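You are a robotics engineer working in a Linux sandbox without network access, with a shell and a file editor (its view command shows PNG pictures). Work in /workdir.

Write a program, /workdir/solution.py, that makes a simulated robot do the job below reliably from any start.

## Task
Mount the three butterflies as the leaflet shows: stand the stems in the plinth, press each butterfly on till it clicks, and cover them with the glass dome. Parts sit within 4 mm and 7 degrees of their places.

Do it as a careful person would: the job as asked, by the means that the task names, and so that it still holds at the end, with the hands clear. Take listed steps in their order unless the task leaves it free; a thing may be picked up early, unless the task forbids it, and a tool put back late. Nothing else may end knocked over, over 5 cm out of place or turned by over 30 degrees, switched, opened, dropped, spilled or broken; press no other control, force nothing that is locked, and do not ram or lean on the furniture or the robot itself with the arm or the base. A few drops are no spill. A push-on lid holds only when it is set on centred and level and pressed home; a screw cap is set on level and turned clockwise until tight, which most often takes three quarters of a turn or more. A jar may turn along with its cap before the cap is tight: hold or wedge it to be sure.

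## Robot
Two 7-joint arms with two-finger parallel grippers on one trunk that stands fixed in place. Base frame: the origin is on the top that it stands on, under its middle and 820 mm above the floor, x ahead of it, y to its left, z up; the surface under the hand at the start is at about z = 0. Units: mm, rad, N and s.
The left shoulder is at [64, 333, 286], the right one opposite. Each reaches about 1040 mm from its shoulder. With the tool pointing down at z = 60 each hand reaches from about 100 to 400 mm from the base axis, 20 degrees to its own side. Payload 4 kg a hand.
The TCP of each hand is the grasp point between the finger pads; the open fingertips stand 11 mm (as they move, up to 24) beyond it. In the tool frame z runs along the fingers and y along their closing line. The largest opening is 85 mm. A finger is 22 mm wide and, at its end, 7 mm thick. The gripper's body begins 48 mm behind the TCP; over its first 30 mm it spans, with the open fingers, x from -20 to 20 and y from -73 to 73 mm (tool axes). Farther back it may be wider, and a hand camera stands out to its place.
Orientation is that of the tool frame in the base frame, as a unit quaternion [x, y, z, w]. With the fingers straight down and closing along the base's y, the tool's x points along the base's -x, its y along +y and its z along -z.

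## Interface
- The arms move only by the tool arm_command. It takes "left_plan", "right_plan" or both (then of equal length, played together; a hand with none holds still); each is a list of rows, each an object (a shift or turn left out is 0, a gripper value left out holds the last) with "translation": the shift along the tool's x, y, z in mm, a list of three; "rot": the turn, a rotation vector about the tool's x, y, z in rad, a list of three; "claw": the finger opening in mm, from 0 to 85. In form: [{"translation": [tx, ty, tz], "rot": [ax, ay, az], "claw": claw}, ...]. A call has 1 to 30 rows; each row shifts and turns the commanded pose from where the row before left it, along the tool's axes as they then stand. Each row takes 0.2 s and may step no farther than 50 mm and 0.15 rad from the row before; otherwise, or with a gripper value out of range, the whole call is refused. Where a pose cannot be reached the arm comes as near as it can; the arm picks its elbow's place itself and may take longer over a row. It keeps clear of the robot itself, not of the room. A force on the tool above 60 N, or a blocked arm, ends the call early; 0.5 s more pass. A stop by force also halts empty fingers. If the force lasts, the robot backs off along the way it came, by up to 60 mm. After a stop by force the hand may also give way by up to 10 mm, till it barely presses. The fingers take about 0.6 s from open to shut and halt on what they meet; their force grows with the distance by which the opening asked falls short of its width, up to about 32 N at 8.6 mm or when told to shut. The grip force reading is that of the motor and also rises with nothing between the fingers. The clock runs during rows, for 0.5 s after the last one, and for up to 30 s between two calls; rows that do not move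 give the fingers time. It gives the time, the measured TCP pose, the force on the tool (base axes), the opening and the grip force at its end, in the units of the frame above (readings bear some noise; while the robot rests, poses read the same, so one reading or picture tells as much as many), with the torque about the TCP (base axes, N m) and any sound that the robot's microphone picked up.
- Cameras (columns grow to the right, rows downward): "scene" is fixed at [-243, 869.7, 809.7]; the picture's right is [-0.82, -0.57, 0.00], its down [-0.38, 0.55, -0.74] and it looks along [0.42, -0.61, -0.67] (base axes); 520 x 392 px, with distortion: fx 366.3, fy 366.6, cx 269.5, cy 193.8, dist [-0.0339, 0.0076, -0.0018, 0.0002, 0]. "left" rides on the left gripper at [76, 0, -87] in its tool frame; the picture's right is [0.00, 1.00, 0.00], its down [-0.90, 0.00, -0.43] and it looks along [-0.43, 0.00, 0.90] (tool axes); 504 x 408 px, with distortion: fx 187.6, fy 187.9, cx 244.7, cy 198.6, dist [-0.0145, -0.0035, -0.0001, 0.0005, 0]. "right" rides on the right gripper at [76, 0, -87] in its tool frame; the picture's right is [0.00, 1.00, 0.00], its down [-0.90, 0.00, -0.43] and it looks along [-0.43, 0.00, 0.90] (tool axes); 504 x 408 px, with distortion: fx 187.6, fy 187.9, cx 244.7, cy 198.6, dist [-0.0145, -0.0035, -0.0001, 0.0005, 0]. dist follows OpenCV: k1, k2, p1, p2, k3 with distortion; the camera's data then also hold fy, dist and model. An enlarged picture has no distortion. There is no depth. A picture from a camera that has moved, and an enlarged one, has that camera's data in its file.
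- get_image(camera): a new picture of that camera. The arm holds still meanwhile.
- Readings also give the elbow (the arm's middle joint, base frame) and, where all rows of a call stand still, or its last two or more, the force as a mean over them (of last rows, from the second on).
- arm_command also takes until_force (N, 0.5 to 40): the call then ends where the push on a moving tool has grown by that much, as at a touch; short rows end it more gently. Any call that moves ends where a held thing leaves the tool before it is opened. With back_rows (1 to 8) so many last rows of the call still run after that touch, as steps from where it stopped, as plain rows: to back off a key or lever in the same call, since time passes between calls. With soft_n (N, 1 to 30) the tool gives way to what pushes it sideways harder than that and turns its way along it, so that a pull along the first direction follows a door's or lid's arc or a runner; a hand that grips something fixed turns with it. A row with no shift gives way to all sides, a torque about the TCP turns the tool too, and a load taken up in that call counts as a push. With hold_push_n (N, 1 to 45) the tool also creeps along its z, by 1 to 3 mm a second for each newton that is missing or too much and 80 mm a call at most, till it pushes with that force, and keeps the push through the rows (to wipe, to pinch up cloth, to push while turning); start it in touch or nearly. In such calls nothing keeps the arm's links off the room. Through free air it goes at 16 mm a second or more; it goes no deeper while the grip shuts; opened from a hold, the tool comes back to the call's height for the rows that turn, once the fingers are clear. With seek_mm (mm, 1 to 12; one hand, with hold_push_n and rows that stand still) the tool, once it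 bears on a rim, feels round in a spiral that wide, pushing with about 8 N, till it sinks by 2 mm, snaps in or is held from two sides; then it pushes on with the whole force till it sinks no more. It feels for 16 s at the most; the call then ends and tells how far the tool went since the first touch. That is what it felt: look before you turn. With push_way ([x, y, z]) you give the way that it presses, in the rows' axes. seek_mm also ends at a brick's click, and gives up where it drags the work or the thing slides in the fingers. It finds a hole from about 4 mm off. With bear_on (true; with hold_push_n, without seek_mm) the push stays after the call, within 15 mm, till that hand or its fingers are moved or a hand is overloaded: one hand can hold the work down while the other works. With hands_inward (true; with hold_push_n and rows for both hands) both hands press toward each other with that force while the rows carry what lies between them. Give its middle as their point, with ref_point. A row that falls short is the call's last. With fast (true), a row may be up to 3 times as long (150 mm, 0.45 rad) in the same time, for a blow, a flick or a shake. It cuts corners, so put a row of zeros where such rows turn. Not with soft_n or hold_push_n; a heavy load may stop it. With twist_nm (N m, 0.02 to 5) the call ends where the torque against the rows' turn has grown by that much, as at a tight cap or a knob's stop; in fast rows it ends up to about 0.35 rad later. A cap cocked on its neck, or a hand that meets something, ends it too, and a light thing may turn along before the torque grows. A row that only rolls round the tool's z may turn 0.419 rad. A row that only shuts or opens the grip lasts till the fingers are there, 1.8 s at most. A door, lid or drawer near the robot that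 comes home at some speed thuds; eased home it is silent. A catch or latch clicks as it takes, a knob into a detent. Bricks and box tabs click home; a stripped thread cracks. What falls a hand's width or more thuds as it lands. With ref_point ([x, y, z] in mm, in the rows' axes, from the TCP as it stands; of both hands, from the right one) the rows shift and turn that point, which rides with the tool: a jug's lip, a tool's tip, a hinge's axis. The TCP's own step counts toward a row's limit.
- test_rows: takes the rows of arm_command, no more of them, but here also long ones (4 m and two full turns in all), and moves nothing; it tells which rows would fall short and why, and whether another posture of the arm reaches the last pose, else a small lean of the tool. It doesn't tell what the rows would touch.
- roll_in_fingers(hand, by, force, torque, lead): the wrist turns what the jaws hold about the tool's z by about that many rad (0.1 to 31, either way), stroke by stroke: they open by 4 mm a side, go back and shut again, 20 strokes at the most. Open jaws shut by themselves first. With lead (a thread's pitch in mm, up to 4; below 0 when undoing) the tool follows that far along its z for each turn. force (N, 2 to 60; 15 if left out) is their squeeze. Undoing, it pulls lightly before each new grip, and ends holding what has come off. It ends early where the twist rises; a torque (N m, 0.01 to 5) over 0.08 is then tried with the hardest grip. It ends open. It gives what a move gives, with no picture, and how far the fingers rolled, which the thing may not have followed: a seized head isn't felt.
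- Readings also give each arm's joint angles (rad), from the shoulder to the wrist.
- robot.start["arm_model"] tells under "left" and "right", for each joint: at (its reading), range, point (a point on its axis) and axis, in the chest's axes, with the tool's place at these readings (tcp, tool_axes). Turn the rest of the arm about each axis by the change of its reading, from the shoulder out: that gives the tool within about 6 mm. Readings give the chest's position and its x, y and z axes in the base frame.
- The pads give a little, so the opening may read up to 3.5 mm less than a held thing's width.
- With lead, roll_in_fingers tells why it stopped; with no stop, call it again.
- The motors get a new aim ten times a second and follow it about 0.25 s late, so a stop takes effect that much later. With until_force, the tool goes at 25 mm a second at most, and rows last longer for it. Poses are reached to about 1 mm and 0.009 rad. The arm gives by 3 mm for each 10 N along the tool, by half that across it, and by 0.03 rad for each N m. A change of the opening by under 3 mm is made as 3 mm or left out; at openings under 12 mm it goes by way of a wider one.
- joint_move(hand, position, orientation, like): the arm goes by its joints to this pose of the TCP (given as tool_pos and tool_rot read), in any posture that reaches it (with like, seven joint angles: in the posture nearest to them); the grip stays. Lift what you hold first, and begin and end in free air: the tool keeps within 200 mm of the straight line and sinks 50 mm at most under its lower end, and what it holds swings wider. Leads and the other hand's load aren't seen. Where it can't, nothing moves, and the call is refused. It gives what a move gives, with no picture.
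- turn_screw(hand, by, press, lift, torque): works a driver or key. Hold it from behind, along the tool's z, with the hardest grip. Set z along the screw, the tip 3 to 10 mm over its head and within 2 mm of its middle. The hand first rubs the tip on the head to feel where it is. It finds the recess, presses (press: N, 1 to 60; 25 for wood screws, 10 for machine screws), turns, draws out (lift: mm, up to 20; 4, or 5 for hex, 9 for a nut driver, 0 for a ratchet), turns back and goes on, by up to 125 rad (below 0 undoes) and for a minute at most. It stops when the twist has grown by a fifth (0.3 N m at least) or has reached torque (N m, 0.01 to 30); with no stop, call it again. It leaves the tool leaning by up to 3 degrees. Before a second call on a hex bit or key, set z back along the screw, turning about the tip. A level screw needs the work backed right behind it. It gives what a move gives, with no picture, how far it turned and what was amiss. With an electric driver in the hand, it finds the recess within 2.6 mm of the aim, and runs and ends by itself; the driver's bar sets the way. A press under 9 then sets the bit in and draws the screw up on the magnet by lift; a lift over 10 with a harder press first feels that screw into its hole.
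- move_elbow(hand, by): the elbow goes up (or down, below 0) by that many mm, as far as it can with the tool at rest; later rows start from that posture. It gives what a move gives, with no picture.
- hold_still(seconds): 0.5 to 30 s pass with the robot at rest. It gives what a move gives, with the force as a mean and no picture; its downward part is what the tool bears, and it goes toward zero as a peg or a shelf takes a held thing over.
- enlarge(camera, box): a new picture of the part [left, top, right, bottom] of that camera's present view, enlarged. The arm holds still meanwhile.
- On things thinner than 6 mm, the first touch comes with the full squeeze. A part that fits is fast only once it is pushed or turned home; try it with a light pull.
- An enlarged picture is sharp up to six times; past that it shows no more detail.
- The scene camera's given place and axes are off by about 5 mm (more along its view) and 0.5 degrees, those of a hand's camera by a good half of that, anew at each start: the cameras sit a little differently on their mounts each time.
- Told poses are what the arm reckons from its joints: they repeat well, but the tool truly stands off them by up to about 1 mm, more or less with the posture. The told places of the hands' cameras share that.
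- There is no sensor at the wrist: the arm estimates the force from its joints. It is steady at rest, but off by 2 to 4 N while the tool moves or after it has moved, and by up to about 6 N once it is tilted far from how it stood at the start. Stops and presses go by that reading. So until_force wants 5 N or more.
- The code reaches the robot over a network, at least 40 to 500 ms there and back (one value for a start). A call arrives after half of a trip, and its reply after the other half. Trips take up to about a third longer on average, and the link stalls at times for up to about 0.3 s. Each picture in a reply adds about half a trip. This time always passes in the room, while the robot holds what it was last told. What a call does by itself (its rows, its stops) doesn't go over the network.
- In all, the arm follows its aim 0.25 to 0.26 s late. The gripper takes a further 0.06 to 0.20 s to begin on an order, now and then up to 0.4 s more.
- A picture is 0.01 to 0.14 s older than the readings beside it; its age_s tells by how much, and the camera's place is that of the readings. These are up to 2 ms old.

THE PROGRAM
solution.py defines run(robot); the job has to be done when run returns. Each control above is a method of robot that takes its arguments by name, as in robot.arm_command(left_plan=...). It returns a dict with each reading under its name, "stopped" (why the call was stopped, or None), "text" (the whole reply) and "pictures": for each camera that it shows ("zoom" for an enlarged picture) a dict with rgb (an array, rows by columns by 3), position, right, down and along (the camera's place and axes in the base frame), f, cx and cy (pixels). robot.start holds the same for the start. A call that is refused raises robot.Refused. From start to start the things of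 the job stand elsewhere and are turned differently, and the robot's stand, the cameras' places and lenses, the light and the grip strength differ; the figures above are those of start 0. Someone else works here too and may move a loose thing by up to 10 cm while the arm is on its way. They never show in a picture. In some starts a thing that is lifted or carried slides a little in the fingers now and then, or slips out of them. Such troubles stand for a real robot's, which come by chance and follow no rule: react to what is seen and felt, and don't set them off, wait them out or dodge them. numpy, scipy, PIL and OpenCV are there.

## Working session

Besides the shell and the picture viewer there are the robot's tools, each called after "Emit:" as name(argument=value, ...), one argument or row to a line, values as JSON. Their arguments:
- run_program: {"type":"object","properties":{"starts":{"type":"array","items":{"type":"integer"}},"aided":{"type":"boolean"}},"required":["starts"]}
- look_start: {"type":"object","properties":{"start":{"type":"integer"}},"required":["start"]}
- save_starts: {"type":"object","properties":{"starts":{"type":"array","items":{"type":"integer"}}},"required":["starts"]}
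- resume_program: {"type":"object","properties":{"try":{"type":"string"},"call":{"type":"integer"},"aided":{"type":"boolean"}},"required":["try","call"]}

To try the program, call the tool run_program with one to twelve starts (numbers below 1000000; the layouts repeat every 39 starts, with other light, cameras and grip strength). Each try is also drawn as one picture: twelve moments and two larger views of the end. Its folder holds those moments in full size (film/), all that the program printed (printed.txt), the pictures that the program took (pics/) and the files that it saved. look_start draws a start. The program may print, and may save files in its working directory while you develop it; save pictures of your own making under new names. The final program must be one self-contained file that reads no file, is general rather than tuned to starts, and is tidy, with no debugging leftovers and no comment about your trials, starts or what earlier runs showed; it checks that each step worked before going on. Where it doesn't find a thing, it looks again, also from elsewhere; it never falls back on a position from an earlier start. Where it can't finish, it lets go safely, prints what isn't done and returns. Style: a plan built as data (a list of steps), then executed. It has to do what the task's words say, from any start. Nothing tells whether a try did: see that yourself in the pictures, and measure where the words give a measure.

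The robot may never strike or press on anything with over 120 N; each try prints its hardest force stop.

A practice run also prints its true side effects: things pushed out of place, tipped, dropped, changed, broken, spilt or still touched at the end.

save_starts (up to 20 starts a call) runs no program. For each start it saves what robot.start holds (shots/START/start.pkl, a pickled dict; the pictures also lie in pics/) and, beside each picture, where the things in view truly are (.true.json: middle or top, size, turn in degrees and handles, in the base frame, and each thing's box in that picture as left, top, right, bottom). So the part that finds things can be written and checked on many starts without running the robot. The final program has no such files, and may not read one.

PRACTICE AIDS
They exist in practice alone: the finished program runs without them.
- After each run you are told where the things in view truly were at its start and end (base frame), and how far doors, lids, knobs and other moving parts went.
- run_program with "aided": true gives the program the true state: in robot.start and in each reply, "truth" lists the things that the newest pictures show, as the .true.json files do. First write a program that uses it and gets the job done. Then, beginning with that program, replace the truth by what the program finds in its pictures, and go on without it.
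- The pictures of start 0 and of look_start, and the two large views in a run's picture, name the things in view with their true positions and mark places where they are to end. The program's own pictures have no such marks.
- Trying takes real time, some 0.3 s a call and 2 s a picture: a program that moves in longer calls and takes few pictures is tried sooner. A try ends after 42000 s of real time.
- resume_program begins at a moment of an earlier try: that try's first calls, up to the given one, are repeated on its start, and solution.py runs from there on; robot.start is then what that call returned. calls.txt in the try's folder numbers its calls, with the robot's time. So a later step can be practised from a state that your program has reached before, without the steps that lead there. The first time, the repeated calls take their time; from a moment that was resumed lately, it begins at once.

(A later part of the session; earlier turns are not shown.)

```bash
cd /workdir && cat src/50_bench.py src/60_survey.py
```

```text
# --------------------------------------------------------------------------------------- bench

IN_FRONT = shift(290, -250, 0)    # where the hands look first, before the board has been seen
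RESTS = {"left": shift(20, 430, 320) @ hanging(0), "right": shift(0, -360, 330) @ hanging(0)}


class Bench:
    """The two hands and the things that are known to stand or lie before them."""

    def __init__(self, robot):
        self.link = Link(robot)
        self.hands = [Hand(self.link, side) for side in SHOULDERS]
        self.things, self.pressed, self.is_calibrated = {}, set(), False
        self.doubts = 1     # reasons to look over the table anew, counted since that last succeeded
        self.retries = 0    # how often the present step has failed

    @property
    def board(self):
        return self.things["board"].pose if "board" in self.things else IN_FRONT

    def other(self, hand):
        return self.hands[1 - self.hands.index(hand)]

    def holder(self, name):
        return next((hand for hand in self.hands if hand.load and hand.load.name == name), None)

    def body(self, name):
        return self.holder(name).held if self.holder(name) else self.things[name]

    def ground(self, point):
        """The height of the board or the table under the point."""
        return BOARD_TOP * (np.abs(carry(inv(self.board), point)[0, :2]) < (95, 200)).all()

    def riders(self):
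        """The parts that rest on the plinth."""
        return [name for name in STEP_OF if {name, "plinth"} <= set(self.things) and not self.holder(name)
                and norm((self.things[name].at(0) - self.things["plinth"].at(0))[:2]) < 35]

    def move_plinth(self, pose):
        for name in self.riders():
            self.things[name] = self.things[name].moved(pose @ inv(self.things["plinth"].pose))
        self.things["plinth"] = Body("plinth", pose)

    def scenery(self, *without):
        return [solid for name in self.things if name not in without for solid in self.body(name).solids()]

    def fixtures(self):
        return TABLE_AND_POST + [solid.moved(self.board) for solid in KEEP_OUT]

    def obstacles(self, hand, *without):
        """What the hand has to keep clear of, but for the things or hands named.

        Till the dome is found it may stand anywhere.
        """
        other = self.other(hand)
        solids = self.fixtures() + self.scenery(*without, hand.load and hand.load.name)
        if other.side not in without:
            solids += other.limb()
        if "dome" not in self.things:
            solids.append(box((-400, 400), (-400, 500), (0, TALLEST)).moved(self.board))
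        return solids

    def view(self, hand, points=None):
        picture = hand.picture(points)
        blockers = [solid.moved(hand.pose) for solid in gripper(hand.gap)[1:]] + self.other(hand).limb()
        return View(picture, eye_of(picture) @ hand.mount_error, blockers, hand.doubt)

    def route(self, hand, goal):
        """The shortest free way to the goal, or None; its legs come in stages."""
        ends, cargo, obstacles = np.array([hand.pose, goal]), hand.cargo(), self.obstacles(hand)
        end_rooms, least_ease = hand.room(ends, cargo, obstacles), min(-0.05, *(hand.ease(ends) - 0.03))

        def fits(poses):
            is_near = norm(poses[:, None, :3, 3] - ends[:, :3, 3], axis=2) < 90
            needed = np.where(is_near, np.minimum(end_rooms - 2, 14), 14).min(1)
            return hand.room(poses, cargo, obstacles) >= needed

        @cache
        def wrist_turns(a, b):
            turns = next((k for k in (0, 1, -1) if hand.ease(line(stops[a], stops[b], 10, k)).min() >= least_ease), None)
            return turns if turns is not None and fits(line(stops[a], stops[b], 10, turns)).all() else None

        middle = ends[:, :3, 3].mean(0)
        stops = np.array([shift(lift * UP) @ backed(end, back) for end in ends
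                          for lift, back in product((40, 90, 160, 240, 0), (0, 60, 140)) if lift or back]
                         + [shift(self.board[0, 3] + 50, middle[1] + aside, 340) @ hanging(heading)
                            for aside, heading in product((-120, 0, 120), (0, 90, 270))] + list(hand.trail))
        stops = np.vstack([ends, stops[(hand.ease(stops) >= least_ease) & fits(stops)]])
        lengths = 40 + distance(stops[:, None], stops)
        for _ in range(120):
            distances, onward = dijkstra(lengths, indices=1, return_predecessors=True)
            if distances[0] == np.inf:
                break
            path = [0]
            while path[-1] != 1:
                path.append(onward[path[-1]])
            blocked = next(((a, b) for a, b in zip(path, path[1:]) if wrist_turns(a, b) is None), None)
            if blocked is None:
                return [line(stops[a], stops[b], 300.0, wrist_turns(a, b)) for a, b in zip(path, path[1:])]
            lengths[blocked] = lengths[blocked[::-1]] = np.inf
        return None

    def glance(self, body):
        """Make sure that nobody has moved the thing, if one of the cameras can tell."""
        points = np.vstack([solid.skin(25) for solid in body.shape.solids[:1]])
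        points = carry(body.pose, points[points[:, 2] < 11])
        hand = max(self.hands, key=lambda hand: hand.sees(hand.pose[None], points)[0] * unhidden(
            points, (hand.pose @ hand.mount)[:3, 3], self.other(hand).limb(), 3.0).mean())
        views = [self.view(hand, body.bounds(8))]
        if fit(body, [2.5, 2.5, 1, 1, 1, 2], views, self.scenery(body.name)).is_refuted:
            raise Setback(f"the {body.name} is not where it was")

    def travel(self, hand, goal):
        """Go there by a free way; before going down near the plinth or the dome, look whether they have stayed."""
        if hand.off(goal) < 3:
            return
        legs = self.route(hand, goal)
        if legs is None:
            raise Setback(f"the {hand.side} hand has no free way")
        for name in () if self.doubts else ("plinth", "dome"):
            near = cylinder(170, 0, TALLEST).moved(self.things[name].pose)
            if not self.holder(name) and clearance(goal[None], hand.cargo(), [near])[0] < 0:
                self.glance(self.things[name])
        for leg in legs:
            hand.trail.append(hand.pose)
            for stage in leg:
                hand.move(stage, 25.0 if hand.load else 35.0)
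                hand.raise_elbow()

    def stand_by(self, *hands, posts=RESTS):
        """Send hands to their posts, higher with the dome, and open those that are empty."""
        goals = {hand: self.board @ shift(0, 0, 80 * (self.holder("dome") is hand)) @ posts[hand.side] for hand in hands}
        if len(hands) > 1 and self.route(hands[0], goals[hands[0]]) is None:
            hands = hands[::-1]
        for hand in hands:
            self.travel(hand, goals[hand])
            if not hand.load and hand.gap < OPEN - 3:
                hand.grip(OPEN)

    def watch(self, hand, points, subjects, earlier, moves):
        """Bring the hand's camera to where it sees the points well, from another side than the earlier eyes.

        It leaves the other hand room for these moves.
        """
        centre, other = points.mean(0), self.other(hand).limb()
        screens = [replace(solid, is_clear=False) for solid in self.scenery(*subjects)] + other
        obstacles = self.obstacles(hand) + [solid.moved(shift(move)) for move in moves for solid in other]
        poses, merits = [], []
        for bearing, slope, remove in product(range(0, 360, 20), (22, 38), (180, 250, 330)):
            eye = (shift(centre) @ turn("z", bearing) @ turn("y", -slope))[:3] @ (remove, 0, 0, 1)
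            spread = min([norm(np.cross(unit(np.cross(UP, eye - centre)), unit(np.cross(UP, was - centre))))
                          for was in earlier], default=1.0)
            merit = 4 * unhidden(points, eye, screens, 2.0).mean() + 2 * min(spread, 0.9) - remove / 300
            for lean, heading in product((0, 20, 40), range(0, 360, 45)):
                attitude = turn("z", bearing) @ turn("y", lean) @ hanging(heading)
                poses.append(shift(eye - (attitude @ hand.mount)[:3, 3]) @ attitude)
                merits.append(merit - lean / 200)
        poses = np.array(poses)
        centred = unit(carry(inv(poses @ hand.mount), points))[..., 2].mean(1)
        merits += 4 * hand.sees(poses, points) + 0.5 * centred - np.array([hand.off(pose) for pose in poses]) / 900
        merits[hand.ease(poses) < 0.1] = -np.inf
        for batch in np.split(np.argsort(-merits)[:600], 20):
            for pose in poses[batch][hand.is_free(poses[batch], hand.cargo(), obstacles)]:
                if self.route(hand, pose) is not None:
                    return self.travel(hand, pose)
        raise Setback(f"the {hand.side} hand finds no place to watch from")


# -------------------------------------------------------------------------------------- survey

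# Places to look from, in the board's frame; each further survey uses the next pair.
LOOKOUTS = [{"left": shift(35, 210, 313) @ hanging(180), "right": shift(49, -200, 313) @ hanging(0)},
            {"left": shift(20, 255, 290) @ hanging(0), "right": shift(-20, -60, 290) @ hanging(0)},
            {"left": shift(-60, 120, 290) @ hanging(180), "right": shift(20, -195, 290) @ hanging(225)}]

LEVELS = (0.0, BOARD_TOP, 17.0, BOARD_TOP + FELT_TOP)    # table, board, propped up, felt


def looseness(body, scale=1.0):
    """How far the thing may be off (the spread for a fit), and the pivot for that."""
    if body.name in ("board", "plinth"):
        return np.r_[2 * scale, 2 * scale, 0.3, 0, 0, 1.5 * scale], body.pose
    if tilt(body.pose) > 30:
        return scale * np.array([2, 2, 2, 6, 6, 6]), body.pose @ shift(0, 0, 22)
    lean = 1.5 if body.name == "dome" else 2.0
    return scale * np.array([1.5, 1.5, 1.2, lean, lean, 5 * (body.name in BUTTERFLIES)]), body.pose


def refit(bench, body, views, scale=1.0, without=()):
    spread, pivot = looseness(body, scale)
    return fit(body, spread, views, bench.scenery(body.name, *without), pivot)


def close_ups(bench, body):
    return [bench.view(hand, body.bounds(8)) for hand in bench.hands]


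def stances(name, is_lying):
    """The ways the thing may stand or lie, on the origin."""
    if name == "dome":
        leans = [turn("z", heading) @ shift(0, 0, -2) @ turn("y", 6) for heading in range(0, 360, 45)]
        return [np.eye(4), *leans]
    if not is_lying:
        yaws = range(0, 180, 30) if name in BUTTERFLIES else (0, -3, 3) if name == "board" else [0]
        return [turn("z", yaw) for yaw in yaws]
    headings = np.linspace(0, 360, int(SHAPES[name].length * 0.6), endpoint=False)
    return [shift(0, 0, 5) @ turn("z", heading) @ turn("y", 90) @ shift(0, 0, -22) for heading in headings]


def sightings(bench, name, is_lying, tiles):
    """What scans of the tiles find, slid along the line of sight to each level where something would bear it."""
    bearers = [solid for solid in TABLE_AND_POST + bench.scenery() if not solid.is_clear]
    for view, area in tiles:
        for body in scan(name, stances(name, is_lying), view, area, 1.6 if name in SMALL_PARTS else 3.0)[:5]:
            ray = body.at(22) - view.eye[:3, 3]
            for level in {"board": [0], "dome": LEVELS[:2]}.get(name, LEVELS):
                slid = body.moved(shift(ray * (level - area[:, 2].min()) / ray[2]))
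                if name not in SMALL_PARTS or -3 < clearance(slid.pose[None], slid.shape.solids, bearers)[0] < 4:
                    yield slid


def guesses(bench, missing, tiles):
    """Batches of poses to try while things are missing: rack and pegs, the plinth, then what scans find."""
    if missing[0] in STEMS:
        seats, searches = RACK_HOLES, list(product(missing, [False])) + list(product(missing, [True]))
    elif missing[0] in BUTTERFLIES:
        seats, searches = PEGS, [(missing[-1], True), (missing[-1], False)]
    else:
        seats, searches = [], [(missing[0], False)]
    yield [Body(name, bench.board @ shift(seat)) for name, seat in product(missing, seats)]
    if bench.doubts > 1:
        yield [Body(name, STEP_OF[name].seat(bench).pose @ turn("z", yaw))
               for name in missing if name in STEP_OF and STEP_OF[name].base in bench.things
               for yaw in (range(0, 180, 20) if name in BUTTERFLIES else [0])]
    for name, is_lying in searches:
        if name in missing:
            yield sightings(bench, name, is_lying, tiles)


def is_plausible(bench, body):
    """It is in its seat, or else it rests on something low and is not inside another thing."""
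    is_inside = body.name in SMALL_PARTS and any(
        solid.distance(body.at(26)) < 3 * (name in STEP_OF)
        for name in bench.things if name != "dome" for solid in bench.body(name).solids())
    is_seated = body.name in STEP_OF and STEP_OF[body.name].would_seat(bench, body)
    return is_seated or -7 < body.bounds()[:, 2].min() < 40 and not is_inside


def is_convincing(bench, result):
    """A small part has to show in both cameras, till every lookout has been tried."""
    least = 0.3 if result.body.name in SMALL_PARTS and bench.doubts <= len(LOOKOUTS) else 0.0
    is_well_seen = result.seen.min() >= least and result.seen.sum() > 0.4
    return result.is_sure and is_well_seen and is_plausible(bench, result.body)


def check_on(bench, name):
    """Measure a loose thing where it was last seen, and forget it if it does not show there."""
    result = refit(bench, bench.things[name], close_ups(bench, bench.things[name]), 1.5)
    if result.is_sure:
        bench.things[name] = result.body
    elif result.seen.max() > 0.3:
        del bench.things[name]


def find(bench, names, tiles):
    """Find the loose things of one kind: where they were last seen, or else anywhere in the tiles."""
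    names = [name for name in names if not bench.holder(name) and name not in bench.riders()]
    for name in [name for name in names if name in bench.things]:
        check_on(bench, name)
    sought = [name for name in names if name not in bench.things]
    views, missing, tints = [view for view, _ in tiles], list(sought), {}
    for batch in guesses(bench, missing, tiles) if missing else ():
        fits = [refit(bench, body, views, 2.0) for body in batch if is_plausible(bench, body)]
        for rough in sorted(fits, key=lambda result: -result.evidence)[:9]:
            if missing and rough.quality > ROUGH and is_plausible(bench, rough.body):
                near = close_ups(bench, Body(missing[0], rough.body.pose))
                rivals = missing if missing[0] in STEMS else missing[:1]
                result = max((refit(bench, Body(name, rough.body.pose), near) for name in rivals),
                             key=lambda result: result.evidence)
                if is_convincing(bench, result):
                    bench.things[result.body.name] = result.body
                    missing.remove(result.body.name)
                    if result.body.name in BUTTERFLIES:
                        tints[result.body.name] = tint(result.body, near)
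    if tints:
        name_by_colour(bench, tints, sought)


def insist_on(bench, names):
    missing = [name for name in names if name not in bench.things]
    if missing:
        raise Setback("cannot find the " + " and the ".join(missing))


def name_by_colour(bench, tints, names):
    """Share the names out among newly found butterflies so that their colours fit best."""
    def likeness(choice):
        hues = np.radians([BUTTERFLIES[name] for name in choice])
        return dot(np.c_[np.cos(hues), np.sin(hues)], np.array(list(tints.values()))).sum()

    poses = [bench.things.pop(name).pose for name in tints]
    for name, pose in zip(max(permutations(names, len(tints)), key=likeness), poses):
        bench.things[name] = Body(name, pose)


def fit_plinth(bench, pose, views, scale=1.0):
    """Fit the plinth from that pose on, taking along what rests on it."""
    filled = [step.spot[:2] for step in PLAN if step.part in STEMS and step.is_seated(bench)]
    plinth, scenery = Body("plinth", pose, plinth_shape(filled)), bench.scenery("plinth", *bench.riders())
    for name in bench.riders():
        scenery += bench.things[name].moved(pose @ inv(bench.things["plinth"].pose)).solids()
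    return fit(plinth, looseness(plinth, scale)[0], views, scenery)


def find_plinth(bench, tiles):
    """Try where it was last seen and then what scans find, with each way that its holes may lie."""
    scans = (body for view, area in tiles for body in scan("plinth", stances("plinth", False), view, area, 3.0)[:3])
    for guess in chain([bench.things["plinth"]] if "plinth" in bench.things else [], scans):
        views = close_ups(bench, guess)
        rough = fit_plinth(bench, shift(*guess.at(0)[:2], bench.ground(guess.at(0))), views, 2.0)
        if rough.quality > ROUGH - 0.05:
            result = max((fit_plinth(bench, shift(rough.body.at(0)) @ turn("z", yaw), views, 1.5)
                          for yaw in range(-56, 57, 8)), key=lambda result: result.evidence)
            if result.quality > SURE:
                return bench.move_plinth(result.body.pose)
    raise Setback("cannot find the plinth")


def register(bench, views):
    """Find the plinth in the views, and shift the views till they agree on where it is."""
    result = fit_plinth(bench, bench.things["plinth"].pose, views)
    if result.quality < SURE:
        raise Setback("the plinth is not where it was")
    bench.move_plinth(result.body.pose)
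    for view, slip in zip(views, result.slips):
        view.eye, view.doubt = view.eye @ twist(slip), 0.1


def fit_seated(bench, name, views):
    """Measure how a stem, or the butterfly on it, leans about their hole."""
    step = STEP_OF[name]
    body = bench.things[name] if step.clicks else step.place(bench)
    spread = [0.6, 0.6, 1.2, 2, 2, 5] if step.clicks else [0.4, 0.4, 0.7, 2.5, 2.5, 0]
    pivot = body.pose @ shift(0, 0, FELT_TOP - HOLE_DEPTH / 2 - step.spot[2])
    return fit(body, spread, views, bench.scenery(name), pivot)


def review(bench, views):
    """Measure what rests on the plinth and forget what has plainly gone; tells what was seen well."""
    register(bench, views)
    seen = []
    for name in reversed(bench.riders()):
        is_seated = name != "dome" and STEP_OF[name].is_seated(bench)
        result = fit_seated(bench, name, views) if is_seated else refit(bench, bench.things[name], views, 1.3)
        if result.quality > SURE:
            bench.things[name] = result.body
            seen.append(name)
        elif result.is_refuted and not STEP_OF[name].is_capped(bench):
            del bench.things[name]
    return seen


def calibrate(bench, hand):
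    """Learn how the camera sits on the hand, from the plinth seen with the wrist turned both ways."""
    plinth, views = bench.things["plinth"], []
    side = np.sign(hand.shoulder[1])
    for offset, turns in (((45, 130 * side, 290), (-80, 80)), ((45, 70 * side, 220), (80, -80))):
        spot = plinth.at(0) + offset
        outward = np.degrees(np.arctan2(*(spot - hand.shoulder)[1::-1]))
        for angle in turns:
            pose = shift(spot) @ hanging(outward + angle)
            if hand.is_free(pose[None], hand.cargo(), bench.obstacles(hand))[0]:
                bench.travel(hand, pose)
                views.append(bench.view(hand, plinth.bounds(5)))
                views[-1].doubt = 0.4
    result = fit(plinth, looseness(plinth, 1.5)[0], views, bench.scenery("plinth"), None, [2, 2, 3, 0.3, 0.3, 0.3])
    if len(views) < 2 or result.shares.min() < SURE:
        raise Setback(f"the {hand.side} camera could not be calibrated")
    bench.move_plinth(result.body.pose)
    hand.mount_error, hand.doubt = hand.mount_error @ twist(result.slips.mean(0)), 0.8


def survey(bench):
    """Look over the table with both hands, from other places and more widely each time that it fails."""
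    def strip(front, back, right, left, frame=None, floor=5):
        corners = np.array(list(product((front, back), (right, left), (floor, floor + 45))), float)
        return carry(bench.board if frame is None else frame, corners)

    posts = LOOKOUTS[(bench.doubts - 1) % len(LOOKOUTS)]
    bench.stand_by(*bench.hands, posts=posts)
    whole = [(bench.view(hand), strip(-200, 160, -300, 400)) for hand in bench.hands]
    find(bench, ["board"], whole)
    insist_on(bench, ["board"])
    find_plinth(bench, whole)
    if bench.riders():
        points = np.vstack([bench.things[name].bounds(5) for name in ("plinth", *bench.riders())])
        review(bench, [bench.view(hand, points) for hand in bench.hands])
    find(bench, ["dome"], whole)
    insist_on(bench, ["dome"])
    if not bench.is_calibrated:
        for hand in bench.hands:
            bench.stand_by(bench.other(hand))
            calibrate(bench, hand)
        bench.is_calibrated = True
        bench.stand_by(*bench.hands, posts=posts)
        for name in ("board", "dome"):
            check_on(bench, name)
        insist_on(bench, ["board", "dome"])
    areas = [strip(-135, 140, y, y + 270) for y in (-235, 15)]
    if bench.doubts > 1:
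        areas = [strip(-200, 150, y, y + 270) for y in (-340, -90, 160)]
        areas.append(strip(-65, 65, -65, 65, bench.things["plinth"].pose, FELT_TOP))
    tiles = [(bench.view(hand, area), area) for hand in bench.hands for area in areas]
    for names in (BUTTERFLIES, STEMS):
        find(bench, names, tiles)
    insist_on(bench, SMALL_PARTS)
    bench.doubts = 0
```

```bash
cd /workdir && cat src/70_handling.py src/80_mounting.py; tail -20 solution.py; ls runs | tail -20
```

```text
# ------------------------------------------------------------------------------------ handling

PLAY = 10.0    # how much wider than a part the fingers open round it, where there is room
PUSH = 36.0    # the fingers' stroke when they push a part clear


@dataclass
class Grips:
    """Ways to hold a part: the tool's poses in its frame, the drawback of each, and the fingers' gaps."""
    poses: np.ndarray
    costs: np.ndarray
    width: float
    opening: float
    least_room: float = 0.8    # below 0, the fingers may brush what is near


def top_grips(name):
    """From above, with the tool leaning across its closing line; a butterfly is held by its faces."""
    leans = np.arange(-40, 41, 10)
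    if name in STEMS:
        floor, width = max(34, STEMS[name] - 22), 6.0
    elif name in BUTTERFLIES:
        floor, width = 16, 4.8
    else:
        floor, width, leans = 161, 24.0, np.arange(-20, 21, 10)
    poses = [shift(0, 0, floor + 6 * np.tan(np.radians(abs(lean)))) @ hanging(90, lean)
             @ shift(0, 0, -fingertip(width)) for lean in leans]
    return Grips(np.array(poses), (leans / 20) ** 2, width, width + PLAY)


def grips_across(width, rolls, ways):
    """Grips across the axis.  A way gives the height on the axis, the tool's pitch toward the part's top,
    the spot on the fingertips' edge that goes there, how far that spot passes the axis, and a cost."""
    poses, costs = [], []
    for (height, pitch, spot, depth, cost), roll, flip in product(ways, rolls, (0, 180)):
        poses.append(shift(0, 0, height) @ turn("z", roll) @ shift(depth, 0, 0) @ turn("y", 90 + pitch)
                     @ shift(spot, 0, -fingertip(width)) @ turn("z", flip))
        costs.append(cost + np.hypot(roll, pitch) / 15)
    return Grips(np.array(poses), np.array(costs), width, width + 6.5, -2.5)


def side_grips(name):
    """For a part that lies: across a stem's collar or shaft, a butterfly's socket, or the tips of its wings.

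    A square grip leaves the top free for the other hand; one with a finger's corner only serves to move it.
    """
    middle, spot, rolls = (26.5, 8, [0]) if name in STEMS else (6, 5.5, range(-24, 25, 8))
    square = [(middle, pitch, spot, 3, 0) for pitch in range(-25, 6, 5)]
    corner = [(middle - 2 * (pitch < 0), pitch, 9 * np.sign(pitch), 3, 10) for pitch in (-40, -32, -25, 10, 20, 30, 40)]
    families = [grips_across(12.6, rolls, square + corner)]
    if name in BUTTERFLIES:
        ways = [(41, pitch, spot, depth, 18 - 2 * depth) for pitch in range(-40, 41, 5) for depth in (2, 3, 4.5)
                for spot in (-8, 0, 8)]
        return families + [grips_across(44.0, (-8, -4, 0, 4, 8), ways)]
    ways = [(height, pitch, 10 * np.sign(pitch), 1.5, 6 + 4 * (height > middle))
            for height, pitch in product((9, *range(43, int(STEMS[name]), 12)), (-30, -15, 0, 15, 30))]
    return families + [grips_across(6.0, [0], ways)]


def present_grip(hand):
    return Grips(inv(hand.load.pose)[None], np.zeros(1), hand.gap, hand.gap + PLAY)


def reach(bench, hand, place, grips, lift, *without):
    """For each grip, the best tool pose that has the part at that place, and its merit (-inf for none).

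    Once a step has failed, chance has a share in the merits, so that it is tried in other ways.
    """
    yaws = np.array([turn("z", yaw) for yaw in np.arange(0, 360, place.shape.symmetry)])
    poses = (place.pose @ yaws @ grips.poses[:, None]).reshape(-1, 4, 4)
    solids = gripper(grips.opening)
    obstacles = bench.obstacles(hand, place.name, bench.other(hand).side, *without)
    merits, free = np.zeros(len(poses)), poses[:, 2, 2] < -0.6
    for test, most, weight in ((poses, 8, 1.0), (backed(poses, 20), AMPLE, 0.3), (backed(poses), AMPLE, 0.1),
                               (shift(lift * UP) @ poses, AMPLE, 0.1)):
        free &= hand.ease(test) > 0
        room = np.zeros(len(poses))
        if free.any():
            room[free] = np.minimum(hand.room(test[free], solids, obstacles), most)
        free &= room > grips.least_room
        merits += weight * room - 10 * np.maximum(0.8 - room, 0)
    merits[~free] = -np.inf
    merits += 6 * np.minimum(hand.ease(poses), 0.5) + 0.5 * poses[:, :3, 0] @ hand.pose[:3, 0]
    merits += np.random.default_rng(bench.retries).normal(0, min(bench.retries, 3), len(merits))
    merits = merits.reshape(len(grips.poses), -1) - grips.costs[:, None]
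    return merits.max(1), poses.reshape(*merits.shape, 4, 4)[np.arange(len(merits)), merits.argmax(1)]


def take(bench, hand, body, pose, grips):
    """Go near the tool pose, look where the part now is, and shut the fingers on it."""
    grip = inv(body.pose) @ pose
    hand.grip(grips.opening)
    bench.travel(hand, backed(pose))
    views = close_ups(bench, body)
    views[bench.hands.index(hand)].doubt = 0.3
    spread, pivot = looseness(body, 1.3)
    if not bench.holder(body.name) and tilt(body.pose) < 30:
        spread[2] = 0.4
    result = fit(body, spread, views, bench.scenery(body.name), pivot)
    if result.quality < SURE - 0.05:
        raise Setback(f"the {body.name} is not where it was")
    pose = result.body.pose @ grip
    hand.move(backed(pose, 35), 10.0)
    if hand.move(pose, 4.0, until_force=10):
        if hand.off(pose) > 4:
            raise Setback(f"the fingers met something on their way to the {body.name}")
        hand.move(backed(hand.pose, 1.0), 1.0)
    else:
        hand.home_in(pose, 1.2)
    hand.grip(0)
    if not -3.5 < hand.gap - grips.width < 3:
        hand.grip(grips.opening)
        raise Setback(f"the fingers did not get hold of the {body.name}")
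    giver, hand.load = bench.holder(body.name), Body(body.name, inv(grip))
    if giver:
        let_go(bench, giver)


def let_go(bench, hand):
    bench.things[hand.load.name], hand.load = hand.held, None
    hand.grip(min(hand.gap + PLAY + 0.5, OPEN))
    hand.move(backed(hand.pose), 10.0)


def push_strokes(bench, hand, body, way):
    """Tool poses from which shut fingers could push a lying part along the way, and the room on each stroke."""
    knob = body.at(26.5 if body.name in STEMS else 6)
    poses = np.array([shift(knob - 24 * way - 2 * UP) @ hanging(heading, lean) @ shift(0, 0, -fingertip(0))
                      for heading, lean in product(range(0, 360, 30), (-15, 0, 15))])
    obstacles = bench.obstacles(hand, body.name, bench.other(hand).side)
    descent = [backed(poses, back) for back in (0, 20, STAND_OFF)]
    stroke = [shift(share * PUSH * way) @ poses for share in (0.25, 0.5, 0.75, 1)]
    rooms = [np.where(hand.ease(test) > 0.1, hand.room(test, gripper(0), obstacles), 0) for test in descent + stroke]
    return poses, np.min(rooms + [clearance(test, gripper(0), body.solids()) for test in descent], axis=0)


def nudge(bench, body, rate):
    """Push a lying part with shut fingers to the place nearby that rates best; tells whether there was a way."""
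    others, choices = bench.fixtures() + bench.scenery(body.name), []
    for bearing in range(0, 360, 30):
        way = turn("z", bearing)[:3, 0]
        track = np.array([shift(length * way + 3 * UP) @ body.pose for length in range(0, 26, 5)])
        gaps = clearance(track, body.shape.solids, others)
        for hand in bench.hands if gaps.min() > min(gaps[0], 1) - 2 else ():
            poses, rooms = push_strokes(bench, hand, body, way)
            if rooms.max() > 0.8:
                merit = max(rate(body.moved(shift(25 * way))), -20) + min(rooms.max(), 3)
                choices.append((merit, hand, poses[rooms.argmax()], way))
    if choices:
        _, hand, pose, way = max(choices, key=lambda choice: choice[0])
        bench.stand_by(bench.other(hand))
        hand.grip(0)
        bench.travel(hand, backed(pose))
        if not hand.move(pose, 4.0, until_force=8):
            hand.move(shift(PUSH * way) @ pose, 3.0, until_force=7)
            hand.move(shift(-4 * way) @ hand.pose, 4.0)
        hand.move(backed(hand.pose), 10.0)
    return bool(choices)


def hand_over(bench, giver, worths):
    """Pass a part that is held from the side to the other hand, if that can be done.

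    worths rates the top grips of that hand.
    """
    taker, name = bench.other(giver), giver.load.name
    grips, side = top_grips(name), np.sign(giver.shoulder[1])
    poses = np.array([shift(x, y, 260) @ turn("z", bearing) @ turn("x", -side * lean) @ hanging(heading)
                      for x, y, bearing, lean, heading
                      in product((330, 400), (0, -100), (-30, 0, 30), (30, 45, 60), range(0, 360, 30))])
    poses = poses[giver.is_free(poses, giver.cargo(), bench.obstacles(giver, taker.side))]
    poses = poses[giver.ease(backed(poses)) > 0]
    choices = []
    for (grip, worth), yaw in product(zip(grips.poses, worths), np.arange(0, 360, max(SHAPES[name].symmetry, 45))):
        link = giver.load.pose @ turn("z", yaw) @ grip
        room = clearance(np.array([backed(link, back) for back in (0, 25, 50)]), gripper(grips.opening),
                         gripper(giver.gap) + gripper(giver.gap + PLAY)).min()
        ease = np.min([giver.ease(poses), taker.ease(poses @ link), taker.ease(backed(poses @ link))], axis=0)
        apart = norm(giver.posture(poses)[0][:, None] - taker.posture(poses @ link)[0][:, :, None], axis=3).min((1, 2))
        fine = (room > 1) & (ease > 0.1) & (apart > 2 * ARM_RADIUS + AMPLE)
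        choices += [(worth + 2 * min(room, 5) + 10 * spare, pose, link) for pose, spare in zip(poses[fine], ease[fine])]
    bench.stand_by(taker)
    for _, pose, link in sorted(choices, key=lambda choice: -choice[0])[:50]:
        obstacles = bench.obstacles(taker, name, giver.side)
        if taker.is_free((pose @ link)[None], gripper(OPEN), obstacles)[0] and bench.route(giver, pose):
            bench.travel(giver, pose)
            take(bench, taker, giver.held, giver.pose @ link, grips)
            return True
    return False


def free_places(bench, name):
    """Level places to put the part down, the roomiest ones near the plinth first; upright, then lying."""
    others = [bench.body(other).at(0) for other in bench.things if other not in (name, "board")]
    points = carry(bench.board, np.array(list(product(range(-140, 71, 35), range(-175, 316, 35), [0]))))
    points = sorted(points, key=lambda point: norm(point - bench.things["plinth"].at(0)) / 5
                    - min(150, *(norm(point - other) for other in others)))
    size = 56 if name == "dome" else 25
    spots = [shift(*point[:2], bench.ground(point) + 3) for point in points
             if len({bench.ground(point + size * way) for way in np.vstack([np.eye(3), -np.eye(3)])}) == 1]
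    lying = [shift(0, 0, 7) @ turn("z", heading) @ turn("y", 95) @ shift(0, 0, -15) for heading in range(0, 360, 45)]
    places = np.array([spot @ stance for stances in ([np.eye(4)], lying * (name != "dome"))
                       for spot, stance in product(spots, stances)])
    room = clearance(shift(15 * UP) @ places, SHAPES[name].solids, bench.fixtures() + bench.scenery(name))
    return [Body(name, place) for place in places[room > 14]]


def put_down(bench, hand, is_handy=lambda place: True):
    """Put the load down on a free place, one that is handy if there is any."""
    bench.stand_by(bench.other(hand))
    tries = ((place, *reach(bench, hand, place, present_grip(hand), 30)) for place in free_places(bench, hand.load.name))
    options = list(islice(((place, pose) for place, (merit,), (pose,) in tries if merit > -np.inf), 40))
    for test, (place, pose) in product((is_handy, lambda place: True), options):
        if test(place) and bench.route(hand, shift(25 * UP) @ pose):
            bench.travel(hand, shift(25 * UP) @ pose)
            hand.move(shift(-9 * UP) @ pose, 2.0, until_force=7)
            return let_go(bench, hand)
    raise Setback(f"there is no place to put the {hand.load.name} down")


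# ------------------------------------------------------------------------------------ mounting

HANDY = 8.0    # the merit from which on a way to pick a part up is a good one


def tool_for(hand, place, height=0.0):
    """The tool pose that has the load that high over the place."""
    return nearest_like(place, hand.held).pose @ shift(height * UP) @ inv(hand.load.pose)


def worths(bench, hand, step, *without):
    """How well the hand could mount the part in each of its top grips: 0 at best, -25 for not at all."""
    merits, _ = reach(bench, hand, step.place(bench), top_grips(step.part), step.hovers[0], *without)
    return np.maximum(merits / 2 - 10, -25)


def best_pick(bench, step, body, *without):
    """The merit, hand, tool pose and kind of grip of the best way to pick the part up for mounting."""
    is_lying, choices = tilt(body.pose) > 45 and body.name != "dome", []
    for hand in bench.hands:
        worth = worths(bench, bench.other(hand) if is_lying else hand, step, *without)
        for grips in side_grips(body.name) if is_lying else [top_grips(body.name)]:
            merits, poses = reach(bench, hand, body, grips, step.hovers[0], *without)
            merits += max(worth.max(), -5) if is_lying else worth
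            choices.append((merits.max(), hand, poses[merits.argmax()], grips))
    return max(choices, key=lambda choice: choice[0])


def pick(bench, step):
    """Take hold of the step's part; the dome is put aside first if it is in the way."""
    body = bench.things[step.part]
    merit, hand, pose, grips = best_pick(bench, step, body)
    if merit < HANDY and body.name != "dome" and best_pick(bench, step, body, "dome")[0] > merit + 4:
        put_aside(bench, pick_up(bench, STEP_OF["dome"]))
        merit, hand, pose, grips = best_pick(bench, step, body)
    if tilt(body.pose) > 45 and (merit == -np.inf or merit < HANDY and bench.retries % 3 == 2):
        if nudge(bench, body, lambda pushed: best_pick(bench, step, pushed)[0]):
            raise Setback(f"the {body.name} had to be pushed clear")
    if merit == -np.inf:
        raise Setback(f"neither hand can get at the {body.name}")
    bench.stand_by(bench.other(hand))
    take(bench, hand, body, pose, grips)
    return hand


def pick_up(bench, step):
    hand = pick(bench, step)
    hand.move(shift(step.hovers[0] * UP) @ hand.pose, 6.0)
    return hand


def put_aside(bench, hand):
    """Put the load where it is easy to pick up again, and see how it has settled."""
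    name = hand.load.name
    put_down(bench, hand, lambda place: best_pick(bench, STEP_OF[name], place)[0] > HANDY)
    result = refit(bench, bench.things[name], close_ups(bench, bench.things[name]), 2.0)
    if result.quality < SURE:
        raise Setback(f"the {name} has not stayed where it was put")
    bench.things[name] = result.body


def fetch(bench, step):
    """Bring the part over its place, changing hands or grip till it is held in a way that fits there."""
    for _ in range(6):
        hand = bench.holder(step.part) or pick_up(bench, step)
        (merit,), (pose,) = reach(bench, hand, step.place(bench), present_grip(hand), step.hovers[0])
        if merit > -np.inf:
            bench.stand_by(bench.other(hand))
            hover = (step.seat(bench).pose @ shift(step.hovers[0] * UP) @ inv(step.place(bench).pose)) @ pose
            bench.travel(hand, hover)
            return hand
        is_held_from_the_side = hand.load.pose[2, 2] > -0.7
        if not (is_held_from_the_side and hand_over(bench, hand, worths(bench, bench.other(hand), step))):
            put_aside(bench, hand)
    raise Setback(f"no grip on the {step.part} fits its place")


def display(bench, step):
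    """Points all over the plinth, what stands on it, and the step's part."""
    names = ["plinth", step.part] + [earlier.part for earlier in PLAN[:PLAN.index(step)]]
    return np.vstack([bench.body(name).bounds(5) for name in names])


def fit_held(bench, hand, views):
    """Measure the load; if it is not as it was taken, it may have slid down or swung between the pads."""
    pivot, scenery = hand.pose @ shift(0, 0, fingertip(hand.gap) - 8), bench.scenery(hand.load.name)
    result = fit(hand.held, [2, 1, 2, 1.5, 3, 2], views, scenery, pivot)
    if result.quality > SURE + 0.05:
        return result
    slid = [fit(hand.held.moved(shift(-drop * UP)), [5, 1, 4, 1.5, 9, 2], views, scenery, pivot)
            for drop in range(0, 21, 5)]
    return max([result, *slid], key=lambda result: result.quality)


def gauge(bench, hand, step):
    """Measure the held part and its base, in its hand's camera and from two sides with the other's.

    Tells whether the part was seen in the fingers.
    """
    watcher, held, seat = bench.other(hand), hand.held, step.seat(bench)
    size = held.shape.solids[0].half[0]
    mating = [cylinder(size, 0, 14).moved(held.pose), cylinder(size, step.depth - 8, step.depth + 1).moved(seat.pose)]
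    points, views = np.vstack([solid.skin(max(size, 7)) for solid in mating]), []
    down, back = seat.at(0) - held.at(0), -STAND_OFF * hand.pose[:3, 2]
    for _ in range(2):
        bench.watch(watcher, points, (step.part, step.base, "plinth"), [view.eye[:3, 3] for view in views],
                    (down / 2, down, down + back))
        views.append(bench.view(watcher, display(bench, step)))
    views.append(bench.view(hand, display(bench, step)))
    register(bench, views)
    if step.base in STEMS:
        result = fit_seated(bench, step.base, views)
        if result.quality < SURE:
            raise Setback(f"the {step.base} is not in its hole")
        bench.things[step.base] = result.body
    result = fit_held(bench, hand, views)
    if result.quality > SURE:
        hand.load = result.body.moved(inv(hand.pose))
    return result.quality > SURE


def slide_home(bench, hand, step):
    """Lower the part along its seat's axis; tells whether it went in."""
    seat = step.seat(bench)
    hand.home_in(tool_for(hand, seat, step.depth + 3))
    for force in (7, 11):
        hand.move(tool_for(hand, seat, -4), 2.0, until_force=force)
        height = (inv(seat.pose) @ hand.held.pose)[2, 3]
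        if height < 2.5:
            return True
    return False


def insert(bench, hand, step):
    for height in step.hovers + 3 * step.hovers[-1:]:
        for _ in range(3):
            hand.home_in(tool_for(hand, step.seat(bench), height), 1.5)
            if not gauge(bench, hand, step):
                back_away(bench)
                if hand.load:
                    put_aside(bench, hand)
                raise Setback(f"the {step.part} is not seen in the fingers")
            if hand.off(tool_for(hand, step.seat(bench), height)) < 5:
                break
        if height != step.hovers[-1]:
            hand.home_in(tool_for(hand, step.seat(bench), height), 1.0)
        elif slide_home(bench, hand, step):
            return
        else:
            hand.move(shift(step.depth * UP) @ hand.pose, 5.0)
    raise Setback(f"the {step.part} does not slide into place")


def straighten(bench, hand, step):
    """Bring a held butterfly upright over its stem's hole, at the height that it has."""
    goal = tool_for(hand, step.place(bench))
    goal[2, 3] += hand.held.at(0)[2] - step.place(bench).at(0)[2]
    hand.home_in(goal, 0.8)


def press(hand, has_clicked):
    """Push down ever harder till the click, along the way the arm gives so that it does not drift.

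    Tells whether the part is home: it has clicked, or it bears more than a click takes.
    """
    way = hand.pose[:3, :3].T @ -UP * (1, 1, 2)
    start, idle, pushes, is_home = hand.pose, hand.reading("wrist_force")[2], 0, has_clicked()
    while not is_home and pushes < 22:
        hand.command([{"translation": way.tolist()}])
        pushes, is_home = pushes + 1, has_clicked() or hand.reading("wrist_force")[2] - idle > 48
    sunk = (inv(start) @ hand.pose)[:3, 3] @ way / (way @ way)
    hand.command(2 * [{"translation": (way * min(sunk - pushes, 0) / 2).tolist()}])
    return is_home


def inspect(bench, step):
    """Look at all that is mounted, and make sure of this step and of those before it."""
    if step.part not in review(bench, [bench.view(hand, display(bench, step)) for hand in bench.hands]):
        raise Setback(f"the {step.part} is not seen in its place")
    for earlier in PLAN[:PLAN.index(step) + 1]:
        if not earlier.is_done(bench):
            raise Setback(f"the {earlier.part} does not sit right")


def mount(bench, step):
    for hand in bench.hands:
        if hand.load and (hand.load.name != step.part or bench.retries > 1):
            put_aside(bench, hand)
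    is_on_stem = step.clicks and step.is_seated(bench)
    hand, heard = pick(bench, step) if is_on_stem else fetch(bench, step), len(bench.link.sounds)

    def has_clicked():
        return any(word in sound for sound in bench.link.sounds[heard:] for word in ("snap", "click"))

    if not is_on_stem:
        bench.pressed.discard(step.part)
        insert(bench, hand, step)
    try:
        if is_on_stem:
            gauge(bench, hand, step)
        if step.clicks:
            straighten(bench, hand, step)
            if step.part in bench.pressed or press(hand, has_clicked):
                bench.pressed.add(step.part)
            straighten(bench, hand, step)
    finally:
        let_go(bench, hand)
    inspect(bench, step)
    bench.stand_by(bench.other(hand))


# ------------------------------------------------------------------------------------- running

PATIENCE = 14    # setbacks before the job is given up


def rise(bench, hand):
    """Lift the hand straight up over all that stands on the table, as far as the arm and its room allow."""
    lowest = min(solid.skin(50)[:, 2].min() for solid in (solid.moved(hand.pose) for solid in hand.cargo()))
    way = line(hand.pose, shift(max(TALLEST + AMPLE - lowest, 0) * UP) @ hand.pose)
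    overhead = [solid.moved(bench.board) for solid in OVERHEAD] + bench.other(hand).limb()
    count = np.cumprod((hand.ease(way) > -0.1) & (hand.room(way, hand.cargo(), overhead) > 5)).sum()
    if count:
        hand.move(way[count - 1], 10.0)


def back_away(bench):
    """After a setback: forget a load that has gone, and draw the hands out of the work, an empty one first."""
    for hand in bench.hands:
        if hand.gap < 1.5:
            hand.load = None
    for hand in sorted(bench.hands, key=lambda hand: hand.load is not None):
        with suppress(Setback):
            if not hand.load and hand.room(hand.pose[None], hand.cargo(), bench.scenery())[0] < AMPLE:
                hand.move(backed(hand.pose), 10.0)
            rise(bench, hand)
            bench.stand_by(hand)


def run(robot):
    bench, begun = Bench(robot), []
    for _ in range(PATIENCE):
        try:
            survey(bench)
            for step in PLAN:
                if not step.is_done(bench):
                    bench.retries = begun.count(step)
                    begun.append(step)
                    mount(bench, step)
            break
        except Setback as setback:
            print("Setback:", setback)
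            bench.doubts += 1
            back_away(bench)
    for hand in bench.hands:
        with suppress(Setback):
            if hand.load:
                put_down(bench, hand)
    with suppress(Setback):
        bench.stand_by(*bench.hands)
    undone = [step.part for step in PLAN if not step.is_done(bench)]
    print("Not mounted: " + ", ".join(undone) if undone else "The butterflies are mounted and covered.")
    finally:
        pickle.dump(LOG,open('log.pkl','wb')); pickle.dump(MOV,open('mov.pkl','wb'))
        print('cpu',round(time.process_time()-DEV['t0']),'pics',DEV['n'])
        print('\n'*DEV.get('pad',0),end='')
PATIENCE=7

# ---- dev: injected drops
_move=Hand.move
def move(self,goal,stride,**o):
    if 'rng' not in DEV:
        DEV['rng']=np.random.default_rng(int(self.lens['rgb'].sum())%10**6); DEV['victims']=list(DEV['rng'].choice(SMALL_PARTS,NDROP,replace=False)); print('victims',DEV['victims'])
    rng=DEV['rng']
    if self.load and self.load.name in DEV['victims'] and not o and self.off(goal)>25 and rng.random()<(.25 if stride<10 else .7):
        L=line(self.pose,goal,3); _move(self,L[int(len(L)*rng.uniform(.3,1))-1],stride)
        DEV['victims'].remove(self.load.name); print('DROP',desc(self.held))
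        self.grip(self.gap+8); self.command(3*[{}]); self.grip(0)
        raise Setback('dev drop')
    return _move(self,goal,stride,**o)
Hand.move=move
NDROP=1
019_start49
019_start50
019_start54
020_start40
021_start40
022_start101
022_start79
022_start80
022_start85
022_start89
022_start90
022_start91
022_start95
022_start96
022_start97
022_start98
022_start99
023_start79
024_start95
025_start95
```

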